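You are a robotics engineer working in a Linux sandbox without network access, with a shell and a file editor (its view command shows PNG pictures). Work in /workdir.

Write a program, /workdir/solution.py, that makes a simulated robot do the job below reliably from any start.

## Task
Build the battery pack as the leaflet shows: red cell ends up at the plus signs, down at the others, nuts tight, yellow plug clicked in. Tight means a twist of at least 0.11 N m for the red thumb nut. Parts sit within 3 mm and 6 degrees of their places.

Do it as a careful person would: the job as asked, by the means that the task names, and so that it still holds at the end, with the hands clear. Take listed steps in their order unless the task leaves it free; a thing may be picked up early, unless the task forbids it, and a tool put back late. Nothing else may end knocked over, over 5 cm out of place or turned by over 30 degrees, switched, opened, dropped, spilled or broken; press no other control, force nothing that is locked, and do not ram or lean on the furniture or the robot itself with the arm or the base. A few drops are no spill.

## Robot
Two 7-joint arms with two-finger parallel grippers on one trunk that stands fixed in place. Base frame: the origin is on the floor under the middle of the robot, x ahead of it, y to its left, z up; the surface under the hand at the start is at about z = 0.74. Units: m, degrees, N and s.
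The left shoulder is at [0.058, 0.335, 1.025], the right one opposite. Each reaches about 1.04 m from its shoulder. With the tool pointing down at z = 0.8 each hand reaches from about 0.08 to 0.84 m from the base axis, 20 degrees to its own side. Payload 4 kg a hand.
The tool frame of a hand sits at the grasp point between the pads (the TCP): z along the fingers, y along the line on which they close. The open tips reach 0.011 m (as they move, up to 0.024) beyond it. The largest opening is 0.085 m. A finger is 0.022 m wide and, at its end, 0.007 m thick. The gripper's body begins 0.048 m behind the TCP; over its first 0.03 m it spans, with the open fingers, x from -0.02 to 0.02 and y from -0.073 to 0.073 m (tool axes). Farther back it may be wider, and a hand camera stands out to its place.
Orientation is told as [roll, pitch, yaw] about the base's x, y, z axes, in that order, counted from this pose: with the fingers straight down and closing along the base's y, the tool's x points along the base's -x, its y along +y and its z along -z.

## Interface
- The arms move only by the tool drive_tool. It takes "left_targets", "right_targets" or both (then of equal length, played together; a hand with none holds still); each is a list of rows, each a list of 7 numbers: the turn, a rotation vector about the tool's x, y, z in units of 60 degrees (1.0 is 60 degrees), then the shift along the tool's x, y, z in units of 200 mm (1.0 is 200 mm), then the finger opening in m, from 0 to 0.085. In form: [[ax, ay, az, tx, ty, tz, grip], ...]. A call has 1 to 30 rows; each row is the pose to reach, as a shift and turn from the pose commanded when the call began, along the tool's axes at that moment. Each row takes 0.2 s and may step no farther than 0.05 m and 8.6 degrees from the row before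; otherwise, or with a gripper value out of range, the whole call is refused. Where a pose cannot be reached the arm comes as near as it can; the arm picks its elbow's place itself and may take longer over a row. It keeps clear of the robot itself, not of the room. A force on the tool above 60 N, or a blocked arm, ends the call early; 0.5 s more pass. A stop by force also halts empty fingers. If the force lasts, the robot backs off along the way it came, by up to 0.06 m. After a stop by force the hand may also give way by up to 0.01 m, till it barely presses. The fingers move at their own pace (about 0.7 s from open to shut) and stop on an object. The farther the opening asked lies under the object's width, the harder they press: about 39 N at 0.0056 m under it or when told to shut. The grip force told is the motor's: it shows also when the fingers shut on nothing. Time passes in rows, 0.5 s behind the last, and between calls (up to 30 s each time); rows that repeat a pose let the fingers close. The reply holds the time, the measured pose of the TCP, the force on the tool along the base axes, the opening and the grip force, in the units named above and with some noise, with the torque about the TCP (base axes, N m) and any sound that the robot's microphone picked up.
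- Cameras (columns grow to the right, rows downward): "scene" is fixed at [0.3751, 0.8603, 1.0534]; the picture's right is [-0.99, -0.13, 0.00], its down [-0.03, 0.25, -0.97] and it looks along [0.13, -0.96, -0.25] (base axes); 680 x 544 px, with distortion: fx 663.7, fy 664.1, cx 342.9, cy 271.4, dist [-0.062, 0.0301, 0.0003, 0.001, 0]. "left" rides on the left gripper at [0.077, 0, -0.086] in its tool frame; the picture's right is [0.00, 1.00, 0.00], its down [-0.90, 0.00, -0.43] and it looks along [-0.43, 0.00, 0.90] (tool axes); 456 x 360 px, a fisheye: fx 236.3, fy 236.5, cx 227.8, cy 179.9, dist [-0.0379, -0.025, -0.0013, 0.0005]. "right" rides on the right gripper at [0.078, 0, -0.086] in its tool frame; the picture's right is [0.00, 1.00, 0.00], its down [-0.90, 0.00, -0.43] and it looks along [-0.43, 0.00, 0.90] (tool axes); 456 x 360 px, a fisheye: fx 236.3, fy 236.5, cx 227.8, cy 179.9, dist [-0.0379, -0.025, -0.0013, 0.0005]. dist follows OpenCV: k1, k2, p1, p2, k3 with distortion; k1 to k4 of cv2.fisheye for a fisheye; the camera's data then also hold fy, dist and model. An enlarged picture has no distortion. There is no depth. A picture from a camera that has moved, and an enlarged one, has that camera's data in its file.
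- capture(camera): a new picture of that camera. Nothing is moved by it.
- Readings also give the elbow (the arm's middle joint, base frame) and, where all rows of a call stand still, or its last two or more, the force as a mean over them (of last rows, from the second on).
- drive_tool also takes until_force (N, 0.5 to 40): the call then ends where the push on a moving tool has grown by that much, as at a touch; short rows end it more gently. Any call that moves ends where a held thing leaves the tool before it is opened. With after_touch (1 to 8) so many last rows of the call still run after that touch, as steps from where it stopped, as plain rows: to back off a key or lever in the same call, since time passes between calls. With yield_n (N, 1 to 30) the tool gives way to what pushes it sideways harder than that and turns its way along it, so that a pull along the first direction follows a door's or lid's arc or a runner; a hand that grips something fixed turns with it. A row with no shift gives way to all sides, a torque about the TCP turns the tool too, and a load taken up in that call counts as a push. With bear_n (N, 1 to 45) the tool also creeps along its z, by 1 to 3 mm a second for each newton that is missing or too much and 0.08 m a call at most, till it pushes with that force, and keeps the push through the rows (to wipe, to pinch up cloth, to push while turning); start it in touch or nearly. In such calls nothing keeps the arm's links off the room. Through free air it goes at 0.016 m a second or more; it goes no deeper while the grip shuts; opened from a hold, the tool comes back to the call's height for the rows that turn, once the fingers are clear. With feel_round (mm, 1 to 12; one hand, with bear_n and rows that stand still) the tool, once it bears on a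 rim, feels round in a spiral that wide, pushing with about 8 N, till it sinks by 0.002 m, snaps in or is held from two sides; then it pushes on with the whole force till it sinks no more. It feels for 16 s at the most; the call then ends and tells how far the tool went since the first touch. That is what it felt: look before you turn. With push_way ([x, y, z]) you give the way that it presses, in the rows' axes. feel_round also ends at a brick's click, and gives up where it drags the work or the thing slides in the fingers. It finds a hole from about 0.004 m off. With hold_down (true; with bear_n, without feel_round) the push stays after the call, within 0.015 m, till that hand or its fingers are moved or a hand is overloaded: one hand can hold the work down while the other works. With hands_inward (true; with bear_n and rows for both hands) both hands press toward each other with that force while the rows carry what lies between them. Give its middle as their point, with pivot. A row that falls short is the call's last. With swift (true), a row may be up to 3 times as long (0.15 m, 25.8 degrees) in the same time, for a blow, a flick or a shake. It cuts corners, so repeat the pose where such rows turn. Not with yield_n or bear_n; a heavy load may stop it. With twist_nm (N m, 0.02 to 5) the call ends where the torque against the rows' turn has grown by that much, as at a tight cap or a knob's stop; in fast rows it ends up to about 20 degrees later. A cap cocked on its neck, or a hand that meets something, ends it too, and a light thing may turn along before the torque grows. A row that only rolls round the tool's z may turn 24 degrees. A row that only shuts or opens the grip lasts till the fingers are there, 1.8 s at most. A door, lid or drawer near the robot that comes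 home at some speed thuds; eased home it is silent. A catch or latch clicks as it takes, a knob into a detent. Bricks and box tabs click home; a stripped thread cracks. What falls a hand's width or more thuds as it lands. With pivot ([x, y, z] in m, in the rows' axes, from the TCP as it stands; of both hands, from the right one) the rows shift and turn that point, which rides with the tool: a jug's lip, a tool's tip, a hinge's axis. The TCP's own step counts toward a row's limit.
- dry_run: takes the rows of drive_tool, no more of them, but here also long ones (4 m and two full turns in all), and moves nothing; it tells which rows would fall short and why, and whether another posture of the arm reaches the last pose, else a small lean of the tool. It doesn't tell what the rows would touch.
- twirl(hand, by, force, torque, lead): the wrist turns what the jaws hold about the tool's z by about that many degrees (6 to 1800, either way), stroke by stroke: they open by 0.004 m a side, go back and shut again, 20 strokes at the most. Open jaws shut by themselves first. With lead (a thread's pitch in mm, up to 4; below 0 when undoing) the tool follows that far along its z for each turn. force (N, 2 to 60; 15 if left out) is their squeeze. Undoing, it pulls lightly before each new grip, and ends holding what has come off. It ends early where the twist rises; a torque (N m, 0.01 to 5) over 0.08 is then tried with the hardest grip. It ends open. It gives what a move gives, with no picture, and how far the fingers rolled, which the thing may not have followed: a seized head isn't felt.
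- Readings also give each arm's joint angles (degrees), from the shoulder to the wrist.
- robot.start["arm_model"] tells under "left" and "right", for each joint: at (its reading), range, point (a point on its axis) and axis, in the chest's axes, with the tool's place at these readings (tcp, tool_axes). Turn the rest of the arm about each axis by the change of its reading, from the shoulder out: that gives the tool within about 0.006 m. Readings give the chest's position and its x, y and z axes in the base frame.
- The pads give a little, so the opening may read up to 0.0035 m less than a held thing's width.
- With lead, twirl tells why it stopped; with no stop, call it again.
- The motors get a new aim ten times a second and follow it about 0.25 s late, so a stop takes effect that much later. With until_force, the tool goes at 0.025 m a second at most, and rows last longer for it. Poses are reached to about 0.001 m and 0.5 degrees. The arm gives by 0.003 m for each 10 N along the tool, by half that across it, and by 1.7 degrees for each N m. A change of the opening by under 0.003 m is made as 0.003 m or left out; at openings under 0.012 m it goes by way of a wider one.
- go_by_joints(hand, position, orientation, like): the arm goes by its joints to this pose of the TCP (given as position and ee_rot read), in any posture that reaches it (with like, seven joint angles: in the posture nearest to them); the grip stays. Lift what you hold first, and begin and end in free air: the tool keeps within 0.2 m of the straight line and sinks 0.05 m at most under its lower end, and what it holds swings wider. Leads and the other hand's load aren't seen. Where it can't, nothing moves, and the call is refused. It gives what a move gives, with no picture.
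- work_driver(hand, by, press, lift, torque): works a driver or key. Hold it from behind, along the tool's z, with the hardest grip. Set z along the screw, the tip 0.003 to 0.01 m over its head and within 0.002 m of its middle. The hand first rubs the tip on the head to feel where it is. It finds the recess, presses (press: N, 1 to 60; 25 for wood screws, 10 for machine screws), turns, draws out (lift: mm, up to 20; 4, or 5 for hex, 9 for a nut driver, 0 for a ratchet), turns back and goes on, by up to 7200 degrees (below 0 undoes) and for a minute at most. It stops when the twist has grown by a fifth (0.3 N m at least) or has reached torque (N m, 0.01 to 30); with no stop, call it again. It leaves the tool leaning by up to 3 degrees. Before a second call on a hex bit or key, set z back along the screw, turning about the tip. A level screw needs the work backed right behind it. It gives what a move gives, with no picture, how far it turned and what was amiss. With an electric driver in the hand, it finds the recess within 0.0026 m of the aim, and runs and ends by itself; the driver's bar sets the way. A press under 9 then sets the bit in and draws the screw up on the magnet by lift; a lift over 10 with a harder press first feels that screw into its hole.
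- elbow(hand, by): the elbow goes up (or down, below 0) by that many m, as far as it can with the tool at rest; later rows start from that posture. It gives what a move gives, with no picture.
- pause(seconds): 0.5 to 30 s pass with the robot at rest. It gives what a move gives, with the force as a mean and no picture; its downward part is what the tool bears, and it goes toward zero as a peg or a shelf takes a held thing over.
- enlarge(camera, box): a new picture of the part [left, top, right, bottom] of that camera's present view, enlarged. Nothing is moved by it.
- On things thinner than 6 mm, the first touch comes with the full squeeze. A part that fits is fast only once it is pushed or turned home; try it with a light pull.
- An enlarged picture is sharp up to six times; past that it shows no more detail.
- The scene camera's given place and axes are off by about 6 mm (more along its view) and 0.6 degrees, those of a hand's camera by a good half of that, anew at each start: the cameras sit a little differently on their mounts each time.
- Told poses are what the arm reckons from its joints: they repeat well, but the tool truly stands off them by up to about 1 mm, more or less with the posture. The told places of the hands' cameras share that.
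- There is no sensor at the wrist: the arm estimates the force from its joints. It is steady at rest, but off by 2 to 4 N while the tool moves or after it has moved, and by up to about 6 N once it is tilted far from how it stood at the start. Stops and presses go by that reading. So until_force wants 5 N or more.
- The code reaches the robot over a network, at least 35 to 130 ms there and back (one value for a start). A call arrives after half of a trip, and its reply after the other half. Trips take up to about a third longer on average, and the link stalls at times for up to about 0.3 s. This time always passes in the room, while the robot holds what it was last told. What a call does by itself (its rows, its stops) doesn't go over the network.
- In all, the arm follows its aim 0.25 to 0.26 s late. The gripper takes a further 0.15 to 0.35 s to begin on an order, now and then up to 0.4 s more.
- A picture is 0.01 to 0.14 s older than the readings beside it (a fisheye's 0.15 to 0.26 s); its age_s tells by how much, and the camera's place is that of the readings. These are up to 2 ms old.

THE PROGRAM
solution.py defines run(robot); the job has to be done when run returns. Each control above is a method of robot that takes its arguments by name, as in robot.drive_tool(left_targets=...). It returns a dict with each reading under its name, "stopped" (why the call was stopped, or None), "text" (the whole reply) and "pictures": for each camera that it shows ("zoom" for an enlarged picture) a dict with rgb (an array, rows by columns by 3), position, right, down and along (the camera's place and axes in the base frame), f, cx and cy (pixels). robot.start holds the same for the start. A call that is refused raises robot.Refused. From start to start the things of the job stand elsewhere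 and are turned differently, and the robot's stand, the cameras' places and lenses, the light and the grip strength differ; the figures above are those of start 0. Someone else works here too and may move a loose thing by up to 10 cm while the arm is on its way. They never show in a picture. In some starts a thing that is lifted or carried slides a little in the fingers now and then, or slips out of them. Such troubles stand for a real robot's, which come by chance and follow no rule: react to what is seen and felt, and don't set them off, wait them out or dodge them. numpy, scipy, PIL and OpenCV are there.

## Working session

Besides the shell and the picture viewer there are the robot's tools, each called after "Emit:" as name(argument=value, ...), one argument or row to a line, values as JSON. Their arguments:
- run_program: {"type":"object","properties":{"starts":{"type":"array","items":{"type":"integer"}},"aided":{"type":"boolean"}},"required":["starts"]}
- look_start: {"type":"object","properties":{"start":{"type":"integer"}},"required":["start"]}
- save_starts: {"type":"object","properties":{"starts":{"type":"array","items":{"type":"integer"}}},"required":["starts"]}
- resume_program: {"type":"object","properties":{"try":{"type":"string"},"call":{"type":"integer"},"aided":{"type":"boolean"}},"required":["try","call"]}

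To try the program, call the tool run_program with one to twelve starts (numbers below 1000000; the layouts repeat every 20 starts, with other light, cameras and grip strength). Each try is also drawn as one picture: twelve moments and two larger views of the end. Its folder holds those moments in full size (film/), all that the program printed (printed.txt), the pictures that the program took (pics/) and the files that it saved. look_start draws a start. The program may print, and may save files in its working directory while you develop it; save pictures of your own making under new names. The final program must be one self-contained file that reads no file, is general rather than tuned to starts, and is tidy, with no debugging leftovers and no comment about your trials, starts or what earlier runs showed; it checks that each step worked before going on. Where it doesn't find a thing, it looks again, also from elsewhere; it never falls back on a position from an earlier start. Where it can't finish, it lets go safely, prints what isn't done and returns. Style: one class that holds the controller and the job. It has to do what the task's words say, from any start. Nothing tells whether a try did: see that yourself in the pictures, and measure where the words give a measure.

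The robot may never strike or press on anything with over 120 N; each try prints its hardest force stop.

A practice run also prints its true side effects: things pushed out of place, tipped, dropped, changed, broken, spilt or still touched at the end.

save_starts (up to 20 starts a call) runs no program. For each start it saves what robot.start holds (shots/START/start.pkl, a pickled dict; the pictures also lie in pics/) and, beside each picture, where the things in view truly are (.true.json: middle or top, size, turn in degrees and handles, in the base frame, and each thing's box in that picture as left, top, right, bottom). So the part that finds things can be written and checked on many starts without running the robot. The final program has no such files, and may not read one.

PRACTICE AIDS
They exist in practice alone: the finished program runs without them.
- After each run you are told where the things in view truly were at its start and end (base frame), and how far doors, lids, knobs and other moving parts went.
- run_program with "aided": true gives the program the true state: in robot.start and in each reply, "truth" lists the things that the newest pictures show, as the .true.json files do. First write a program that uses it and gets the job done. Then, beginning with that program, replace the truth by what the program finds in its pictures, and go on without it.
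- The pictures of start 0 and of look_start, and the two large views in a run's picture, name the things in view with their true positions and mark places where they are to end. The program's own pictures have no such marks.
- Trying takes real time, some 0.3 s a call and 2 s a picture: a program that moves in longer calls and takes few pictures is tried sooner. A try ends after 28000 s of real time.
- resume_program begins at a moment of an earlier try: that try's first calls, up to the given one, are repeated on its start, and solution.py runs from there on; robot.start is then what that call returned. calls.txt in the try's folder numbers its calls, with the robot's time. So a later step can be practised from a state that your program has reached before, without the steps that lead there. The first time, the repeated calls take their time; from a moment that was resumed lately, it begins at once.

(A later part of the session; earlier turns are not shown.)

```bash
cd /workdir && sed -n 420,900p solution.py
```

```text
def needs_both_hands(kind, grasp):
    """Whether a long part can't be put down upright with a grasp, but the other hand can take it by its top."""
    return PARTS[kind].long and -0.4 < grasp[2, 2] < 0.79


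def twist_and_swing(tool, near):
    """A tool's turn about the upright, wound to within half a turn of near, and its level turn after that."""
    across = np.cross(-Z, tool[:3, 2])
    size = np.linalg.norm(across) + 1e-12
    swing = across / size * np.degrees(np.arctan2(size, -tool[2, 2]))
    twist = heading(turn(-swing) @ tool[:3, :3] @ DOWN)
    return near + (twist - near + 180) % 360 - 180, swing


def line(start, end, step, winding=0, turn_step=8):
    """Tool poses from start to end, a row apart. The twist changes by as near to winding as it can."""
    twist, swing = twist_and_swing(start, 0)
    end_twist, end_swing = twist_and_swing(end, twist + winding)
    angle = abs(end_twist - twist) + np.linalg.norm(end_swing - swing)
    shares = np.linspace(0, 1, 1 + int(np.ceil(max(gap(start, end)[0] / step, angle / turn_step, 0.1))))[1:]
    return [pose(start[:3, 3] + share * (end - start)[:3, 3],
                 turn(swing + share * (end_swing - swing)) @ tool_axes(twist + share * (end_twist - twist)))
            for share in shares]


def turned_about(frame, point, degrees):
    axes = turn(degrees)
    return pose(point - axes @ point, axes) @ frame


def arm_vector(hand, tool):
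    """From the shoulder to the wrist."""
    return tool[:3, 3] - WRIST * tool[:3, 2] - SHOULDER * [1, SIDES[hand], 1]


def stretch(hand, tool):
    return np.linalg.norm(arm_vector(hand, tool))


def wrist_angles(hand, tool):
    """The least bend of the wrist that any place of the elbow allows, and its roll with the elbow up."""
    arm, reach = arm_vector(hand, tool), stretch(hand, tool)
    droop = np.degrees(np.arccos((FOREARM ** 2 + reach ** 2 - UPPER_ARM ** 2) / (2 * FOREARM * reach)))
    x, y, _ = turn(droop * np.cross(Z, arm) / np.hypot(*arm[:2])) @ arm @ tool[:3, :3]
    roll = np.degrees(np.arctan2(y, -x)) + MIDDLE_ROLL * SIDES[hand]
    return np.degrees(np.arccos(arm @ tool[:3, 2] / reach)) - droop, abs((roll + 180) % 360 - 180)


def middle_twist(hand, tool):
    """The twist at which the last joint is in the middle of its range."""
    arm = arm_vector(hand, tool)
    return np.degrees(np.arctan2(arm[1], arm[0])) + MIDDLE_ROLL * SIDES[hand]


def within_reach(hand, tool, reach=EASY_REACH, about=None):
    """The tool pose, leaned outwards about a point as far as the arm needs to reach it."""
    about = tool[:3, 3] if about is None else about
    axis = np.cross(arm_vector(hand, tool), Z)
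    for lean in np.arange(0, 50, 0.5):
        leaned = turned_about(tool, about, lean * axis / np.linalg.norm(axis))
        if stretch(hand, leaned) <= reach:
            break
    return leaned


def told_pose(picture):
    return pose(picture["position"], np.array([picture[axis] for axis in ("right", "down", "along")]).T)


def project(view, points):
    local = apply(inverse(view["pose"]), points)
    radius = np.hypot(local[..., 0], local[..., 1]) + 1e-12
    if view.get("model") == "fisheye":
        angle = np.minimum(np.arctan2(radius, local[..., 2]), 1.4)
        scale = angle * np.polyval([*view["dist"][::-1], 1], angle ** 2) / radius
    else:
        scale = 1 / np.maximum(local[..., 2], 1e-3)
    return local[..., :2] * scale[..., None] * [view["f"], view.get("fy", view["f"])] + [view["cx"], view["cy"]]


def sample(image, pixels):
    pixels = pixels.astype(np.float32)
    return cv2.remap(image, pixels[..., 0], pixels[..., 1], cv2.INTER_LINEAR, borderMode=cv2.BORDER_REPLICATE)


def likeness(rgb, colour):
    """How much each pixel has the colour, from 0 to 1."""
    hsv = cv2.cvtColor(rgb.astype(np.float32), cv2.COLOR_RGB2HSV)
    hue, tolerance, least = HUES[colour]
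    off = np.abs((hsv[..., 0] - hue + 180) % 360 - 180)
    saturation = hsv[..., 1] * hsv[..., 2] / (hsv[..., 2] + 10)
    return np.clip(2.5 - 2 * off / tolerance, 0, 1) * np.clip((saturation - least) / 0.17, 0, 1)


def finger_mask(view, hands):
    """Where a picture shows fingers or the shade right beside them. hands lists tool poses and openings."""
    mask = np.zeros(view["rgb"].shape[:2], np.uint8)
    for tool, opening in hands:
        for box in hand_boxes(opening - 1)[:4]:
            corners = apply(tool, block(*box))
            if apply(inverse(view["pose"]), corners)[:, 2].min() > 30 * MM:
                cv2.fillConvexPoly(mask, cv2.convexHull(np.round(project(view, corners)).astype(np.int32)), 255)
    return mask


def outline(view, shape, frame):
    """Points on the visible edges of a shape, with their outward directions in the picture, piece by piece."""
    eye = apply(inverse(frame), view["pose"][:3, 3])
    pieces = []
    for cloud, look, facing in shape:
        sight = eye - cloud.mean(0)
        if facing is None or facing @ sight > 0.4 * np.linalg.norm(sight):
            pixels = project(view, apply(frame, cloud)).astype(np.float32)
            order = cv2.convexHull(pixels, returnPoints=False)[:, 0]
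            pieces.append(SimpleNamespace(corners=cloud[order], hull=pixels[order], look=look,
                                          solid=facing is None, distance=np.linalg.norm(sight),
                                          extent=np.c_[cloud.min(0), cloud.max(0)] / MM))
    for piece in pieces:
        steps = np.roll(piece.hull, -1, 0) - piece.hull
        lengths = np.linalg.norm(steps, axis=1) + 1e-9
        ends = np.cumsum(lengths)
        along = np.linspace(0, ends[-1], int(np.clip(ends[-1] / 4, 24, 300)), endpoint=False)
        side = np.searchsorted(ends, along, side="right")
        share = (1 - (ends[side] - along) / lengths[side])[:, None]
        points = piece.corners[side] + share * (np.roll(piece.corners, -1, 0) - piece.corners)[side]
        spots = project(view, apply(frame, points))
        keep = np.all((spots > 4) & (spots < np.array(view["rgb"].shape[1::-1]) - 5), axis=1)
        keep &= sample(view["fingers"], spots[None])[0] == 0
        for other in pieces:
            if other is not piece and piece.solid and other.solid:
                keep &= distances(points, np.eye(4), other.extent) > -0.3
                if other.look == piece.look or other.distance < piece.distance:
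                    keep &= [cv2.pointPolygonTest(other.hull, tuple(spot), True) < 1 for spot in spots.tolist()]
        if keep.any():
            yield points[keep], (steps[side, ::-1] * [1, -1] / lengths[side, None])[keep], piece.look


def find_edges(view, pixels, normals, look, reach):
    """The edge of the given look within reach of each pixel along its normal, and whether there is one."""
    offsets = np.arange(-reach - 4, reach + 5)
    lines = pixels[:, None] + offsets[None, :, None] * normals[:, None]
    sideways = normals[:, None, ::-1] * [1, -1]
    profile = np.mean([sample(view["smooth"], lines + k * sideways) for k in (-1.5, 0, 1.5)], axis=0)
    if look == "bright":
        profile = np.minimum(profile, BENCH_BRIGHTNESS)
    slope = np.linalg.norm(np.gradient(profile, axis=1), axis=2)
    score = slope[:, 4:-4]
    score = np.sqrt(score) * (score >= slope[:, 3:-5]) * (score >= slope[:, 5:-3]) * (score > 1.2)
    if look in ("dark", "bright"):
        light = profile.sum(2)
        score *= (light[:, 2:-6] > light[:, 6:-2]) == (look == "bright")
    elif look != "any":
        if look == "bare":
            inside = 1 - sum(likeness(profile, colour) for colour in ("red", "green", "blue"))
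        else:
            inside = likeness(profile, look)
        score *= np.clip(inside[:, 1:-7] - inside[:, 7:-1] - 0.3, 0, None)
    score *= np.exp(-0.5 * (offsets[4:-4] / reach) ** 2)
    rows, best = np.arange(len(pixels)), score.argmax(1) + 4
    before, peak, after = slope[rows, best - 1], slope[rows, best], slope[rows, best + 1]
    fraction = np.clip(0.5 * (before - after) / np.minimum(before - 2 * peak + after, -1e-6), -0.5, 0.5)
    return pixels + (offsets[best] + fraction)[:, None] * normals, score.max(1) > 0


def fit(views, shape, start, slack, axes=np.eye(3), reaches=(24, 16, 8, 4, 3)):
    """The pose near start at which a shape fits the pictures, and the share of its outline that fits.

    slack gives the likely shifts (mm) and turns (degrees) from start, along and about the axes.
    """
    def moved(change):
        return pose(start[:3, 3] + axes @ change[:3] * MM, turn(axes @ change[3:]) @ start[:3, :3])

    def errors(change):
        frame = moved(change)
        return np.concatenate([np.zeros(0)] + [((project(view, apply(frame, points)) - edges) * normals).sum(1)
                                               for view, points, normals, edges in matches])

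    change, stiffness = np.zeros(6), 1 / np.array(slack, float) ** 2
    for reach in reaches:
        matches, total, frame = [], 0, moved(change)
        for view in views:
            for points, normals, look in outline(view, shape, frame):
                edges, found = find_edges(view, project(view, apply(frame, points)), normals, look, reach)
                matches.append((view, points[found], normals[found], edges[found]))
                total += len(points)
        error = errors(change)
        if len(error) < 10:
            return start, 0.0
        slopes = np.array([errors(change + 0.01 * unit) - error for unit in np.eye(6)]).T / 0.01
        for _ in range(4):
            weights = 300 / max(len(error), 40) / (1 + (error / max(0.7, reach / 4)) ** 2)
            change = change - np.linalg.solve(slopes.T * weights @ slopes + np.diag(stiffness),
                                              slopes.T * weights @ error + stiffness * change)
            error = errors(change)
    return moved(change), np.sum(np.abs(error) < 1.3) / total


def best_fit(views, shape, starts, slack, axes=np.eye(3), reaches=(24, 16, 8, 4, 3)):
    """The best of the fits from several starts. The search ends at one that leaves no doubt."""
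    best = None, -1
    for start in starts:
        best = max(best, fit(views, shape, start, slack, axes, reaches), key=QUALITY)
        if best[1] > SURE_FIT:
            break
    return best


def best_lengthwise(views, kind, first, slack, axes=np.eye(3)):
    """A first fit, or a clearly better one further along a long part, most of whose outline fits in many places."""
    spec, (part, quality) = PARTS[kind], first
    others = [fit(views, spec.shape, part @ placed(x), slack, axes) for x in LENGTHWISE_SHIFTS if spec.long]
    return max((other for other in others if other[1] > quality + 0.02), key=QUALITY, default=first)


def shows_face(views, kind, part):
    """Whether a part that seems upright by its outline has the plain top that it should have."""
    face = PARTS[kind].face
    if face is None:
        return True
    reds = [sample(view["smooth"], project(view, apply(part, face))[None])[0, :, 0] for view in views]
    return np.mean([np.percentile(red, 4) / np.median(red) for red in reds]) > 0.84


def blobs(mask):
    """The patches of a plan-view mask, each as its points in millimetres and its own mask."""
    count, labels, stats, _ = cv2.connectedComponentsWithStats(mask.astype(np.uint8))
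    for label in range(1, count):
        if stats[label, cv2.CC_STAT_AREA] * PLAN_STEP ** 2 > 60:
            own = labels == label
            yield PLAN[own][:, :2] / MM, own


def grown(mask, millimetres):
    size = 2 * round(millimetres / PLAN_STEP) + 1
    return cv2.dilate(mask.astype(np.uint8), cv2.getStructuringElement(cv2.MORPH_ELLIPSE, (size, size))) > 0


def long_way(points):
    """The direction in degrees in which points spread most."""
    direction = np.linalg.eigh(np.cov(points.T))[1][:, 1]
    return np.degrees(np.arctan2(direction[1], direction[0]))


def best_match(layers, yaws, score):
    """Slides and turns a pattern over plan-view layers; gives its best place in the plan and its score.

    score(mean) rates the pattern, where mean(layer, points) is a layer's mean at the pattern's points.
    """
    def mean(name, points):
        kernel = np.zeros((121, 121), np.float32)
        cells = np.round(apply(placed(yaw=yaw), points)[:, :2] / (2 * PLAN_STEP * MM)).astype(int) + 60
        np.add.at(kernel, (cells[:, 1], cells[:, 0]), 1 / len(cells))
        return cv2.filter2D(small[name], -1, kernel)

    small = {name: cv2.GaussianBlur(layer.astype(np.float32), (0, 0), 0.8)[::2, ::2] for name, layer in layers.items()}
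    best = (None, -np.inf)
    for yaw in yaws:
        scores = score(mean)
        row, column = np.unravel_index(scores.argmax(), scores.shape)
        if scores[row, column] > best[1]:
            best = pose(PLAN[2 * row, 2 * column], turn(yaw * Z)), scores[row, column]
    return best


def match_holder(rgb, seen):
    """The holder in a plan view: a dark bar on a bright plate, with the yellow socket at its end."""
    def score(mean):
        contrast = mean("light", plate) - mean("light", bar)
        return (contrast * (1 + 2 * mean("yellow", socket)) - 4 * mean("blue", bar)) * (mean("seen", bar) > 0.95)

    bar, socket = block((-100, 100), (-12, 12), (0, 0), 3), block((110, 126), (-10, 10), (0, 0), 3)
    plate = np.vstack([block((-135, 135), (25 * side, 31 * side), (0, 0), 3) for side in (-1, 1)]
                      + [block((-135, -113), (-22, 22), (0, 0), 3)])
    layers = {"light": np.log(rgb.mean(2) + 8), "seen": seen, "yellow": likeness(rgb, "yellow"),
              "blue": likeness(rgb, "blue")}
    return best_match(layers, range(-20, 21, 2), score)


def match_leaflet(plans):
    """The middle of the leaflet's foot, from the blue cover in its drawings. Each has a plan view of its own."""
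    def score(mean):
        blue = np.prod([mean("side view", flank)] + [mean("top view", end) for end in ends], axis=0)
        return np.cbrt(blue) - mean("top view", blank)

    flank = apply(placed(-105, 29, 0, -12), block((-60, 60), (-6, 6), (0, 0), 3))
    ends = [block((x - 9, x + 9), (6, 43), (0, 0), 3) for x in (41, 155)]
    blank = np.vstack([block((62, 130), (17, 32), (0, 0), 3), block((-25, 8), (6, 43), (0, 0), 3)])
    layers = {name: np.maximum(np.log((rgb[..., 2] + 8) / (rgb[..., :2].max(2) + 8)), 0) * (seen & (PLAN[..., 1] > 0))
              for name, (rgb, seen) in plans.items()}
    return best_match(layers, range(-24, 25, 2), score)


def match_frame(rgb, seen):
    """The frame in a plan view: a colourless bar that is darker than the bench on all four sides."""
    def score(mean):
        sides = [mean("light", block((-95, 95), (y, 1.2 * y), (0, 0), 3)) for y in (-27, 27)]
        ends = [mean("light", block((x, 1.06 * x), (-15, 15), (0, 0), 3)) for x in (-109, 109)]
        around = (np.minimum(*sides) + np.minimum(*ends)) / 2
        return np.minimum(around, np.minimum(*sides)) - mean("light", bar) - mean("coloured", bar)

    bar = block((-99, 99), (-16, 16), (0, 0), 3)
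    coloured = np.max([likeness(rgb, colour) for colour in HUES], axis=0)
    light = np.log(np.clip(np.where(seen & (coloured < 0.5), rgb.mean(2), BENCH_BRIGHTNESS), 45, BENCH_BRIGHTNESS))
    return best_match({"light": light, "coloured": coloured}, range(0, 180, 4), score)


class PackBuilder:
    """Drives the two arms and builds the pack. A step that doesn't work raises RuntimeError."""

    def __init__(self, robot):
        self.robot, self.readings = robot, robot.start
        self.opening = dict.fromkeys(SIDES, WIDEST)
        self.aim = {hand: self.tool(hand) for hand in SIDES}
        self.held = dict.fromkeys(SIDES)
        self.cameras = {hand: SimpleNamespace(lens=robot.start["pictures"][hand], correction=np.eye(4), gains=1,
                                              mount=inverse(self.tool(hand)) @ told_pose(robot.start["pictures"][hand]))
                        for hand in SIDES}
        self.holder = pose((0.55, 0, BENCH_HEIGHT), turn(-90 * Z))
        self.leaflet = np.zeros((0, 3))
        self.pack = HOLDER_POINTS
        self.plus, self.fitted, self.bumps, self.misses = [], [], [], []
        self.spilled, self.wound = set(), set(SIDES)
        self.located = self.over_seat = self.entered = self.snapped = False
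        self.variation = 0

    # Moving the arms.

    def call(self, control, **arguments):
        reply = getattr(self.robot, control)(**arguments)
        self.readings = {**self.readings, **reply}
        self.snapped |= any(row.startswith("heard") and ("snap" in row or "click" in row)
                            for row in reply["text"].splitlines())
        return reply

    def tool(self, hand):
        axes = Rotation.from_euler("xyz", self.readings[hand + "_ee_rot"], degrees=True).as_matrix()
        return pose(self.readings[hand + "_position"], axes @ DOWN)

    def height(self, frame):
        return (frame[2, 3] - self.holder[2, 3]) / MM

    def drive(self, hand, path, pressing=False, **options):
        """Runs the tool through the poses and tells whether it was stopped at a touch.

        Rows count from the commanded pose, which is reckoned along as the aim. The readings correct
        that reckoning in free air, but not while the tool may be pressing on something.
        """
        for first in range(0, len(path), 30):
            targets = path[first:first + 30]
            steps = [inverse(self.aim[hand]) @ target for target in targets]
            rows = [np.r_[rotation_of(step[:3, :3]) / 60, step[:3, 3] / 0.2, self.opening[hand] * MM].tolist()
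                    for step in steps]
            reply = self.call("drive_tool", **{hand + "_targets": rows}, **options)
            stopped, limited, tool = reply["stopped"], "out of reach" in reply["text"], self.tool(hand)
            distance, angle = gap(targets[-1], tool)
            trust = 1 if stopped or limited else 0 if pressing else 1 if distance > 1.5 or angle > 0.9 else 0.25
            self.aim[hand] = between(targets[-1], tool, trust)
            if stopped and "held thing" in stopped:
                self.call("pause", seconds=0.5)
            fell_short = limited and (distance > 10 or angle > 5)
            if fell_short or self.readings[hand + "_joint angles"][5] < 0:
                self.wound.add(hand)
            self.check_hold(hand)
            if fell_short:
                raise RuntimeError(f"the {hand} arm is at its limit")
            if stopped and not options:
                raise RuntimeError(f"the {hand} arm was {stopped}")
            if stopped:
                return True
        return False

    def move(self, hand, target, step=25, rest=0, **options):
        return self.drive(hand, line(self.aim[hand], target, step) + [target] * rest, **options)

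    def bear(self, hand, force, rows=15, **options):
        """Pushes straight down. The push stays on afterwards."""
        self.drive(hand, [self.aim[hand]] * rows, bear_n=force, push_way=(-self.aim[hand][2, :3]).tolist(), **options)
        self.aim[hand] = raised(self.tool(hand), -GIVE * self.readings[hand + "_contact_force"][2])

    def lift(self, hand, millimetres, rest=0):
        """Goes straight up from where the tool is, however hard it was pressing."""
        tool = self.tool(hand)
        target = within_reach(hand, raised(tool, millimetres), FULL_REACH)
        self.drive(hand, [tool] + line(tool, target, 10) + [target] * rest)
        if gap(self.tool(hand), target)[0] > 4:
            self.move(hand, target, rest=rest)

    def settle(self, hand, target):
        for allowed in (0.8, 0.8, 2):
            self.move(hand, target, rest=1)
            distance, angle = gap(self.tool(hand), target)
            if distance < allowed and angle < allowed / 2:
                return
        raise RuntimeError(f"the {hand} hand doesn't reach its place")

    def route(self, hand, target, level):
        """A path to a target on which hand and part cross the bench at a level or above it.

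        Large moves and turns are made well in front of the leaflet, and in the lane if a part is held.
        """
        def aloft(tool):
            low = (apply(tool, bulk)[:, 2].min() - self.holder[2, 3]) / MM
            tool = raised(tool, max(level - low, 0))
            while stretch(hand, tool) < LEAST_REACH:
                tool = raised(tool, 5)
            return within_reach(hand, tool, FULL_REACH)

        def withdrawn(tool):
            across = (inverse(self.holder) @ tool)[1, 3]
            depth = across - PARTS[held.kind].lane * MM if held else max(across, tool[0, 3] - 0.56, 0)
            return pose(tool[:3, 3] - depth * self.holder[:3, 1], tool[:3, :3])

        held, here, bulk = self.held[hand], self.aim[hand], hand_corners(self.opening[hand])
        step = 22 if held else 40
        if held:
            bulk = np.vstack([bulk, apply(inverse(held.grasp), block(*PARTS[held.kind].extent))])
        if gap(here, self.aim[OTHER[hand]])[0] < 95:
            here = here @ placed(z=-60)
        roll = SIDES[hand] * self.readings[hand + "_joint angles"][6]
        winding = (twist_and_swing(target, middle_twist(hand, target))[0]
                   - twist_and_swing(here, middle_twist(hand, here) - roll)[0])
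        out, back = [aloft(here)], [aloft(target)]
        if abs(winding) > 20 or np.linalg.norm((target - here)[:2, 3]) > 70 * MM:
            out, back = out + [withdrawn(out[0])], [withdrawn(back[0])] + back
        stops, points = out + back, [self.aim[hand], here, out[0]]
        for start, end in zip(stops, stops[1:]):
            points += map(aloft, line(start, end, step, winding if start is out[-1] else 0, 7.4))
        legs = [(start, end) for start, end in zip(points, points[1:] + [target]) if max(gap(start, end)) > 0.1]
        return [tool for start, end in legs for tool in line(start, end, step + 6)]

    def travel(self, hand, target):
        """Goes over everything on the bench. A part is carried gently, and no higher than it has to be."""
        def free(tool):
            return min(clearance(fixtures, tool, held.width),
                       distances(fixtures, tool @ inverse(held.grasp), PARTS[held.kind].extent).min()) > 7

        held, start, fixtures = self.held[hand], self.aim[hand], self.fixtures()
        for level in LEVELS if held else LEVELS[-1:]:
            path = self.route(hand, target, level)
            if held and all(free(tool) for tool, following in zip([start] + path, path)
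                            if np.linalg.norm((following - start)[:2, 3]) > MM):
                break
        self.drive(hand, path + [target] * 3)

    def park(self, hand):
        place = PARKING * [1, SIDES[hand], 1]
        if np.linalg.norm(self.tool(hand)[:3, 3] - place) > 20 * MM:
            self.travel(hand, pose(place, tool_axes(PARKED_TWIST * SIDES[hand])))

    def unwind(self):
        """Parks each arm whose joints may be wound up, and gives it a posture that leaves them room."""
        while self.wound:
            hand = min(self.wound)
            self.attempt(self.park, hand)
            self.wound.remove(hand)
            with suppress(self.robot.Refused):
                self.call("go_by_joints", hand=hand, position=(PARKING * [1, SIDES[hand], 1]).tolist(),
                          orientation=[0, 0, PARKED_TWIST * SIDES[hand]], like=PARKED_JOINTS)
                self.aim[hand] = self.tool(hand)

    def make_room_for(self, hand):
        self.park(OTHER[hand])

    def set_fingers(self, hand, opening):
        self.opening[hand] = opening
        self.drive(hand, [self.aim[hand]], pressing=True)

    def take_hold(self, kind, choice):
        hand = choice.hand
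        self.set_fingers(hand, 0)
        if not -4 < self.readings[hand + "_opening"] / MM - choice.width < max(2.5, choice.width / 9):
            self.misses.append(choice.grasp)
            self.spilled.add(kind)
            self.set_fingers(hand, choice.width + PLAY)
            self.move(hand, self.aim[hand] @ placed(z=-40))
            raise RuntimeError(f"the {hand} hand missed the {kind}")
        self.held[hand] = SimpleNamespace(kind=kind, width=choice.width, grasp=choice.grasp, chances=1)

    def check_hold(self, hand):
        held = self.held[hand]
        if held and self.readings[hand + "_opening"] / MM < held.width - 6:
```

```bash
cd /workdir && sed -n 900,1340p solution.py
```

```text
        if held and self.readings[hand + "_opening"] / MM < held.width - 6:
            self.held[hand] = None
            self.spilled.add(held.kind)
            raise RuntimeError(f"the {held.kind} slipped out of the {hand} hand")

    def let_go(self, hand):
        width, self.held[hand] = self.held[hand].width, None
        self.set_fingers(hand, width + PLAY)

    def held_part(self, hand):
        return self.tool(hand) @ inverse(self.held[hand].grasp)

    # Choosing poses.

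    def fixtures(self):
        return np.vstack([apply(self.holder, self.pack), apply(self.holder, WALL_POINTS), self.leaflet, *self.bumps])

    def strain(self, hand, tool, opening, obstacles):
        """How awkward a tool pose is; infinite where it is out of reach or the hand would hit something."""
        reach = stretch(hand, tool)
        if not LEAST_REACH < reach <= FULL_REACH:
            return np.inf
        (bend, roll), room = wrist_angles(hand, tool), clearance(obstacles, tool, opening)
        if bend > 108 or room < -1:
            return np.inf
        return (4 * max(6 - room, 0) + max(reach - EASY_REACH, 0) / MM
                + 0.1 * max(roll - 100, 0) + 2 * max(roll - 150, 0))

    def best_grasp(self, hand, options, part, obstacles, later=None):
        """The easiest of the grasps of a part, or None. later(grasp, width) is the cost of what follows.

        A grasp that has missed is less welcome.
        """
        best, least = None, np.inf
        for grasp, width, cost in sorted(options, key=lambda option: option[2]):
            if cost < least:
                cost += self.strain(hand, part @ grasp, width + PLAY, obstacles)
                cost += 40 * sum(max(gap(grasp, miss)) < 5 for miss in self.misses)
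            if cost < least and later:
                cost += later(grasp, width)
            if cost < least:
                best, least = SimpleNamespace(hand=hand, grasp=grasp, width=width, cost=cost), cost
        return best

    def placing(self, hand, kind, seat, grasp, width):
        """The cost of setting a part on its seat with a grasp, and the easier way round to do it."""
        options, fixtures = [], self.fixtures()
        for yaw in (0, 180):
            option = turned_about(seat, seat[:3, 3], yaw * Z)
            tools = [raised(self.holder @ option @ grasp, above) for above in (0, PARTS[kind].stroke + 4)]
            options.append((sum(self.strain(hand, tool, width + PLAY, fixtures) for tool in tools), option))
        return min(options, key=lambda option: option[0])

    def vantage(self, hand, point, twist, height, slant=STEEP):
        """A free tool pose, as near the twist as can be, whose camera looks down on a point."""
        best, fixtures = (np.inf, None), self.fixtures()
        for shift, extra in product((0, 60 * Y, -60 * Y, -70 * X, 120 * Y, -120 * Y), (0, 45, -45, 90, -90, 180)):
            axes = tool_axes(twist + extra)
            eye = point + MM * (height * (Z + slant * axes[:, 0]) + shift)
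            tool = within_reach(hand, pose(eye - axes @ self.cameras[hand].mount[:3, 3], axes), about=point)
            cost = 0.1 * (abs(extra) + np.linalg.norm(shift))
            if cost < best[0]:
                best = min(best, (cost + self.strain(hand, tool, WIDEST + 20, fixtures), tool), key=lambda o: o[0])
        if best[1] is None:
            raise RuntimeError(f"the {hand} camera can't be brought over its aim")
        return best[1]

    # Seeing.

    def view(self, hand, picture):
        camera = self.cameras[hand]
        smooth = cv2.GaussianBlur((picture["rgb"] * camera.gains).astype(np.float32), (0, 0), 0.7)
        view = {**picture, "pose": told_pose(picture) @ camera.correction, "smooth": smooth}
        hands = [(self.tool(side), self.readings[side + "_opening"] / MM) for side in SIDES]
        return {**view, "fingers": finger_mask(view, hands)}

    def capture(self, hand):
        return self.view(hand, self.call("capture", camera=hand)["pictures"][hand])

    def zoom(self, hand, points, margin=10):
        """An enlarged picture of the points."""
        camera = self.cameras[hand]
        pixels = project({**camera.lens, "pose": self.tool(hand) @ camera.mount @ camera.correction}, points)
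        size = np.array(camera.lens["rgb"].shape[1::-1])
        low, high = np.clip(pixels.min(0), 0, size), np.clip(pixels.max(0), 0, size)
        half = int(np.clip((high - low).max() / 2 + margin, 38, size.min() / 2))
        middle = np.clip((low + high) / 2, half, size - half).astype(int)
        box = np.r_[middle - half, middle + half].tolist()
        return self.view(hand, self.call("enlarge", camera=hand, box=box)["pictures"]["zoom"])

    def close_ups(self, hand, kind, part):
        """Enlarged pictures of a part: one, or one for each half of a long part."""
        (start, end), width, heights = PARTS[kind].extent
        spans = [(start, 0), (0, end)] if end - start > 100 else [(start, end)]
        return [self.zoom(hand, apply(part, block(span, width, heights))) for span in spans]

    def plan_view(self, view, height, hidden_by=()):
        """A wide picture laid on a level over the bench, and where it shows that level."""
        level = raised(self.holder, height)
        pixels = project(view, apply(level, PLAN))
        seen = ((pixels[..., 1] > 1) & (pixels[..., 1] < FINGER_ROW)
                & (np.linalg.norm(pixels - [view["cx"], view["cy"]], axis=2) < IMAGE_RADIUS)).astype(np.uint8)
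        eye = apply(inverse(level), view["pose"][:3, 3])
        for points in hidden_by:
            points = apply(inverse(level), points)
            points = points[points[:, 2] < 0.9 * eye[2]]
            shadow = eye + (points - eye) * (eye[2] / (eye[2] - points[:, 2:]))
            corners = np.round((shadow - PLAN[0, 0])[:, :2] / MM / PLAN_STEP).astype(np.int32)
            cv2.fillConvexPoly(seen, cv2.convexHull(corners), 0)
        return sample(view["smooth"], pixels), seen > 0

    def bench_view(self, view, height, hidden_by=None):
        """A plan view without the leaflet, and without the pack or the given pieces of it."""
        pieces = [self.pack[self.pack[:, 2] > 7 * MM]] if hidden_by is None else hidden_by
        rgb, seen = self.plan_view(view, height, [self.leaflet] + [apply(self.holder, piece) for piece in pieces])
        return rgb, ~grown(~seen, 3)

    def spot(self, view, kind):
        """Rough poses of what may be loose parts of a kind in a wide picture.

        One that has fallen may lie on the pack, and show larger or smaller than usual.
        """
        spec, hidden_by, leeway = PARTS[kind], None, (1, 1)
        if kind in self.spilled and kind != "frame":
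            hidden_by = [apply(seat, block(*spec.extent)) for name, seat in self.fitted if name == kind]
            hidden_by, leeway = hidden_by + [SOCKET_SHAPE[0][0]], (0.2, 3)
        rgb, seen = self.bench_view(view, spec.seen_at, hidden_by)
        if kind == "frame":
            place, score = match_frame(rgb, seen & WORK_AREA)
            return [self.holder @ place] if score > 0.1 else []
        guesses, red = [], (likeness(rgb, "red") > 0.5) & seen
        for points, own in blobs((likeness(rgb, spec.colour) > 0.5) & seen):
            area, middle, yaw = len(points) * PLAN_STEP ** 2, points.mean(0), long_way(points)
            if leeway[0] * spec.area[0] < area < leeway[1] * spec.area[1] and WORK_AREA[own].mean() > 0.4:
                red_end = PLAN[red & grown(own, 9)][:, :2] / MM
                if kind == "cell" and len(red_end):
                    yaw = np.degrees(np.arctan2(*(red_end.mean(0) - middle)[::-1]))
                guesses.append(placed(*middle, spec.lies_at, yaw) @ placed(x=-spec.middle))
        return [self.holder @ guess for guess in sorted(guesses, key=lambda guess: np.linalg.norm(guess[:2, 3]))]

    def clutter(self, view, kind=None, part=None):
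        """Points on the tops of the coloured things in a wide picture, apart from one part."""
        rgb, seen = self.bench_view(view, 11)
        found = [self.fixtures()]
        for colour, top in CLUTTER_HEIGHTS.items():
            for points, _ in blobs((likeness(rgb, colour) > 0.5) & seen):
                points = apply(self.holder, MM * np.c_[points, np.full(len(points), top)])
                if part is not None and (colour != "wood" or len(points) * PLAN_STEP ** 2 < 700):
                    points = points[beside(points, kind, part) > 6]
                found.append(points[::2])
        return np.vstack(found)

    def fit_loose(self, views, kind, guess, doubts=(0,), level=False):
        """The pose near a guess of a part that lies still, and the share of its outline that fits."""
        spec = PARTS[kind]
        slack = LEVEL_SLACK if level else (6, 6, spec.rise, 3, 3, 3)
        ground = pose(apply(guess, spec.middle * MM * X), turn(heading(guess) * Z))
        starts = (ground @ placed(yaw=doubt) @ placed(x, y, 0, yaw) @ inverse(ground) @ guess
                  for (x, y, yaw), doubt in product(NUDGES, doubts))
        return best_lengthwise(views, kind, best_fit(views, spec.shape, starts, slack), slack)

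    def fit_fallen(self, views, kind, guess):
        """Like fit_loose, for a part that may lie any way up and on top of other things.

        Each view gives a start. One outline doesn't tell which way a part leans, so either way is tried.
        A pose counts for less the deeper it would reach into the bench.
        """
        def credit(result):
            return result[1] - 0.03 * max((floor - lowest(kind, result[0])) / MM - 2, 0)

        spec, best, floor = PARTS[kind], (guess, 0), self.holder[2, 3]
        centre = apply(guess, spec.centre)
        for roll in (0, 90, -90, 180) if spec.long else ():
            lying = at_rest(kind, turned_about(guess, centre, roll * guess[:3, 0]), floor)
            for across in range(-20, 21, 4):
                start = pose(across * MM * guess[:3, 1]) @ lying
                best = max(best, fit(views, spec.shape, start, LEVEL_SLACK, reaches=(9, 9, 6, 4, 3)), key=QUALITY)
        if best[1] > FAIR_FIT:
            best = max(best, self.fit_loose(views, kind, best[0], level=True), key=QUALITY)
        if best[1] > SURE_FIT:
            return best
        sight = views[0]["pose"][:3, 3] - centre
        places = [centre + MM * (1.6 * np.array([x, y, 0]) + rise * sight / sight[2])
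                  for (x, y, yaw), rise in product(NUDGES, (0, 25, 55)) if not yaw]
        for view, stance in product(views, (np.zeros(3), *spec.stances)):
            yaws = range(0, 360, 45) if kind in ("nut", "plug") else (0, 180)
            starts = (pose(place, guess[:3, :3] @ turn(yaw * Z) @ turn(stance)) @ pose(-spec.centre)
                      for place, yaw in product(places, yaws))
            start, _ = best_fit([view], spec.shape, starts, (6, 6, 10, 3, 3, 3), reaches=(30, 20, 12, 6, 4, 3))
            lean = np.degrees(np.cross(start[:3, :3] @ turn(-stance) @ Z, Z))
            for share in (0, 1, 2):
                result = fit(views, spec.shape, turned_about(start, apply(start, spec.centre), share * lean), [6] * 6)
                best = max(best, result, key=credit)
        part, quality = best
        if spec.face is not None and abs(tilt(kind, part) - 90) > 45:
            flipped = turned_about(part, apply(part, spec.centre), 180 * part[:3, 0])
            flipped, _ = fit(views, spec.shape, flipped, (6, 6, 6, 1, 1, 1))
            upright, inverted = sorted((part, flipped), key=lambda part: tilt(kind, part))
            part = upright if shows_face(views, kind, upright) else inverted
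        lying = at_rest(kind, part, floor)
        if abs(apply(lying, spec.centre) - apply(part, spec.centre))[2] < 3.5 * MM and gap(lying, part)[1] < 25:
            part, _ = fit(views, spec.shape, lying, LEVEL_SLACK)
        return part, quality

    def measure_held(self, hand):
        """Finds how the held part sits in the fingers; it may have slid or swung between them."""
        held, tool = self.held[hand], self.tool(hand)
        expected, pads = self.held_part(hand), apply(tool, 15 * MM * Z)
        starts = (raised(turned_about(expected, pads, swing * tool[:3, 1]), -slide)
                  for swing, slide in product((0, 12, -12, 30, -30), (0, 4, 8, -4, 13)))
        views, slack = self.close_ups(hand, held.kind, expected), (3, 1, 3, 0.7, 5, 0.7)
        first = best_fit(views, PARTS[held.kind].shape, starts, slack, tool[:3, :3])
        part, quality = best_lengthwise(views, held.kind, first, slack, tool[:3, :3])
        if quality < PARTS[held.kind].least_fit:
            raise RuntimeError(f"the {held.kind} can't be made out in the {hand} hand")
        held.grasp = inverse(part) @ tool
        return part

    # Getting to know the bench.

    def balance_colours(self, hand):
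        """Makes the bench round the holder a plain grey, and returns the picture that this was judged by."""
        view = self.capture(hand)
        rgb, seen = self.plan_view(view, 0)
        near = (np.abs(PLAN[..., 0]) < 300 * MM) & (np.abs(PLAN[..., 1]) < 120 * MM)
        self.cameras[hand].gains *= BENCH_BRIGHTNESS / np.median(rgb[seen & near], axis=0)
        return self.view(hand, view)

    def find_holder(self):
        self.make_room_for("right")
        for x, y, lean in ((0.46, -0.03, 15), (0.52, -0.2, 20), (0.46, 0.14, 20), (0.38, -0.03, 0)):
            self.travel("right", pose((x, y, 1.03), tool_axes(0, -lean)))
            rgb, seen = self.plan_view(self.capture("right"), 12)
            place, score = match_holder(rgb, seen & (apply(self.holder, PLAN)[..., 0] < 0.84))
            if score > HOLDER_SCORE:
                self.holder = self.holder @ place
                return
        raise RuntimeError("the holder wasn't found")

    def study_front(self):
        """Reads the signs and finds the leaflet. Tells for each pocket whether it has a plus sign."""
        for side, back, height in ((0, 55, 240), (50, 70, 270), (-50, 40, 220)):
            place = apply(self.holder, MM * np.array([side, -back, height]))
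            self.travel("right", within_reach("right", pose(place, tool_axes(heading(self.holder) + 90, -27))))
            view = self.balance_colours("right")
            rgb, seen = self.plan_view(view, 12)
            place, score = match_holder(rgb, seen & (np.linalg.norm(PLAN, axis=2) < 180 * MM))
            if score < HOLDER_SCORE:
                continue
            self.holder = self.holder @ place
            leaflet, score = match_leaflet({name: self.plan_view(view, z) for name, z in DRAWING_HEIGHTS.items()})
            face = self.zoom("right", apply(self.holder, block((-85, 85), (-18, -18), (5, 25))))
            signs = [project(face, apply(self.holder, block((x - 7, x + 7), (-18, -18), (5, 25), 1))) for x in POCKETS]
            reds = np.array([likeness(sample(face["smooth"], sign[None]), "red").mean() for sign in signs])
            plus = reds > 0.01 + reds.max() / 4
            if score > LEAFLET_SCORE and plus.sum() == 3:
                self.leaflet = apply(self.holder @ leaflet, LEAFLET_POINTS)
                return plus
        raise RuntimeError("the signs or the leaflet weren't made out")

    def contacts(self, view, leeway):
        """The contacts that are in plain sight: their places on the holder and their pixels.

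        All show about equally far from where they are expected, and by leeway millimetres at most.
        Those that are partly hidden help to tell which is which.
        """
        warmth, patches, matches = view["smooth"][..., 0] - view["smooth"][..., 2], [], []
        count, labels = cv2.connectedComponents((likeness(view["smooth"], "copper") > 0.5).astype(np.uint8))
        for patch in (labels == label for label in range(1, count) if np.sum(labels == label) > 100):
            rows, columns = np.nonzero(cv2.dilate(patch.astype(np.uint8), np.ones((7, 7))))
            weights = np.clip((warmth[rows, columns] / np.median(warmth[patch]) - 0.15) / 0.7, 0, 1)
            patches.append((np.average(np.c_[columns, rows], 0, weights), weights.sum()))
        for x, (pixel, size) in product(POCKETS, patches):
            rim = ring(x, CONTACT_HEIGHT, CONTACT_RADIUS)
            sight = (inverse(self.holder) @ view["pose"])[:3, 3] - rim.mean(0)
            expected = project(view, apply(self.holder, rim)).astype(np.float32)
            area = cv2.contourArea(expected)
            miss = (pixel - expected.mean(0)) * CONTACT_RADIUS / np.sqrt(area / np.pi)
            if size < 3 * area and np.linalg.norm(miss) < leeway:
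                plain = 0.8 < size / area < 1 + leeway / 70 and sight[2] > 0.89 * np.linalg.norm(sight)
                matches.append(SimpleNamespace(miss=miss, place=rim.mean(0), pixel=pixel, plain=plain))
        groups = ([match for match in matches if np.linalg.norm(match.miss - miss) < 8]
                  for miss in sorted((match.miss for match in matches), key=np.linalg.norm))
        return [(match.place, match.pixel) for match in max(groups, key=len, default=[]) if match.plain]

    def calibrate(self, hand):
        """Finds the camera's true place on the hand, and the holder's on the bench, from views all round it."""
        def errors(change):
            correction, place = pose(MM * change[:3], turn(change[3:6])), holder @ placed(*change[6:])
            misses = [(project({**view, "pose": told_pose(view) @ correction}, apply(place, point)) - pixel)
                      / view["f"] * 800 for view, point, pixel in sightings]
            return np.r_[np.ravel(misses), change[:3] / 4, change[3:6] / 0.4, (place[2, 3] - BENCH_HEIGHT) / MM / 2]

        self.make_room_for(hand)
        holder, sightings, change = self.holder, [], np.zeros(10)
        camera = self.cameras[hand]
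        for twist, along, across, height, lean in CALIBRATION_VIEWS:
            point = apply(self.holder, MM * np.array([along, across, CONTACT_HEIGHT]))
            tool = self.vantage(hand, point, heading(self.holder) + 90 + twist * SIDES[hand], height)
            self.travel(hand, turned_about(tool, point, -lean * Y) if tool[2, 2] < -0.99 else tool)
            if not sightings:
                self.balance_colours(hand)
            leeway = 12 if change.any() else 28
            view = self.zoom(hand, apply(self.holder, block((-72, 72), (-8, 8), (10, 10))), leeway)
            sightings += [(view, point, pixel) for point, pixel in self.contacts(view, leeway)]
            if len(sightings) > 3:
                change = least_squares(errors, change, loss="soft_l1").x
                camera.correction = pose(MM * change[:3], turn(change[3:6]))
                self.holder = holder @ placed(*change[6:])
        if len(sightings) < 16 or np.median(np.abs(errors(change))) > 1.5:
            raise RuntimeError(f"the {hand} camera couldn't be calibrated")

    def locate(self, hand, features):
        """Measures anew where the holder is, by its studs or its socket. It can shift a little in its nest."""
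        self.make_room_for(hand)
        for aside in (-38, -45, -55) if self.held[hand] else (0, -20, -35):
            views = []
            for cloud, _, _ in features:
                top = apply(self.holder, [cloud[:, 0].mean(), aside * MM, max(cloud[:, 2].max(), 70 * MM)])
                self.travel(hand, self.vantage(hand, top, 90 * SIDES[hand], 170, slant=0))
                views.append(self.zoom(hand, apply(self.holder, cloud)))
            slack = (2, 2, 0.01, 0.01, 0.01, 1 if len(features) > 1 else 0.01)
            holder, quality = fit(views, features, self.holder, slack, reaches=(20, 12, 6, 4, 3))
            if quality > FAIR_FIT:
                self.holder, self.located = holder, True
                return
        raise RuntimeError("the holder couldn't be measured")

    # Fetching parts.

    def search(self, kind):
        """Looks round the bench and yields each loose part of a kind, with the things round it.

        After a fall it begins at the holder, where the part would be in the way.
        """
        tried = []
        for hand in sorted(SIDES, key=lambda hand: hand != PARTS[kind].side):
            for x, y in sorted(SURVEY_SPOTS[hand], key=lambda spot: kind in self.spilled and abs(spot[0])):
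                point = apply(self.holder, MM * np.array([x + 45 * self.variation, y - 30 * abs(self.variation), 0]))
                self.make_room_for(hand)
                self.travel(hand, self.vantage(hand, point, 90 * SIDES[hand], 370))
                for guess in self.spot(self.capture(hand), kind):
                    if all(gap(guess, other)[0] > 15 for other in tried):
                        tried.append(guess)
                        found = self.examine(hand, kind, guess)
                        if found:
                            yield found

    def examine(self, hand, kind, guess):
        """Measures a part from close above, if need be from two places. It may have been moved since it was spotted.

        A small one that has fallen is first looked at aslant, because a cell on end hardly shows from above.
        """
        def look(slant):
            twist = heading(guess) % 180 - 90 if slant == BROADSIDE else 90 * SIDES[hand] + 20 * self.variation
            self.travel(hand, self.vantage(hand, guess[:3, 3], twist, 290 if spec.long else 210, slant))
            return self.capture(hand)

        spec, quality = PARTS[kind], 0
        fallen, convincing = kind in self.spilled and not spec.long, SURE_FIT if spec.long else GOOD_FIT
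        self.opening[hand] = WIDEST
        for _ in range(2):
            wide = look(ASLANT if fallen else STEEP)
            part = min(self.spot(wide, kind), key=lambda part: gap(part, guess)[0], default=None)
            if part is None or gap(part, guess)[0] > 130:
                return None
            moved, guess = gap(part, guess)[0] > 25, part
            if not moved:
                break
        corners = apply(guess, block(*spec.extent))
        if not fallen:
            views = [self.zoom(hand, corners)]
            part, quality = self.fit_loose(views, kind, guess, spec.doubts)
        if quality < convincing or tilt(kind, part) > SLIGHT_TILT or not shows_face(views, kind, part):
            views = [self.zoom(hand, corners, 35)]
            other = look(STEEP if fallen else BROADSIDE if spec.long else ASLANT)
            wide = other if fallen else wide
            part, quality = self.fit_fallen(views + [self.zoom(hand, corners, 45)], kind, guess)
        centre = apply(inverse(self.holder) @ part, spec.centre)
        loose = 0 < centre[2] < 0.1 and np.linalg.norm(self.pack - centre, axis=1).min() >= 4 * MM
        if not loose or quality < spec.least_fit + spec.proof:
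            return None
        return SimpleNamespace(kind=kind, part=levelled(kind, part), obstacles=self.clutter(wide, kind, part))

    def pick(self, found, choice):
        """Takes a part up, after a last look from just above it unless the pack is in the way of that."""
        hand, kind, upright = choice.hand, found.kind, tilt(found.kind, found.part) <= SLIGHT_TILT
        self.make_room_for(hand)
        self.opening[hand] = choice.width + PLAY
        self.travel(hand, within_reach(hand, raised(found.part @ choice.grasp, 50), FULL_REACH))
        views = self.close_ups(hand, kind, found.part)
        part, quality = self.fit_loose(views, kind, found.part)
        if not upright:
            part, _ = self.fit_loose(views, kind, found.part, level=True)
        if quality < PARTS[kind].least_fit or gap(part, found.part)[0] > 6:
            if beside(apply(self.holder, self.pack), kind, found.part).min() > 20:
                raise RuntimeError(f"the {kind} is no longer where it was")
            part = found.part
        self.close_on(kind, levelled(kind, part) if upright else part, choice)
        self.lift(hand, 25)

    def close_on(self, kind, part, choice):
        """Comes down over a part and grips it. What the fingers meet on the way is kept clear of from then on."""
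        hand, target = choice.hand, part @ choice.grasp
        over = within_reach(hand, raised(target, 20), FULL_REACH + 2 * MM)
        if not self.move(hand, over, step=5, until_force=10):
            self.settle(hand, over)
            self.move(hand, target, step=4, until_force=10)
        if gap(self.tool(hand), target)[0] > 3:
            outside, tip = self.opening[hand] / 2 + 4, fingertip(self.opening[hand])
            self.bumps.append(apply(self.tool(hand), block((-7, 7), (-outside, outside), (tip, tip))))
            raise RuntimeError(f"the {hand} hand met something on its way to the {kind}")
        self.take_hold(kind, choice)

    def fetch(self, hand, kind, later=None, stance=np.eye(4)):
        """Takes up a part in its grip for assembly, after righting it or moving it to a better spot if need be."""
        def direct(part, obstacles):
            grips = GRIPS[kind][:1] if tilt(kind, part) <= SLIGHT_TILT else []
            return self.best_grasp(hand, grasps(grips, stance), part, obstacles, later)

        for _ in range(5):
            self.unwind()
            for found in self.search(kind):
                choice = direct(found.part, found.obstacles)
                if choice:
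                    return self.pick(found, choice)
                if self.relay(found, direct):
                    break
            else:
                break
        self.bumps = []
        raise RuntimeError(f"no {kind} was found that can be picked up")

    def relay(self, found, direct):
        """Moves a part to a free spot in front of the holder, as far upright as it can be turned on the way."""
        def awry(hand, grasp, width):
            if needs_both_hands(kind, grasp):
                return 45 + self.strain(hand, self.offering(hand, kind, grasp) @ grasp, width, self.leaflet)
            return righted(kind, grasp, width)[0]

        def later(spot, obstacles):
```

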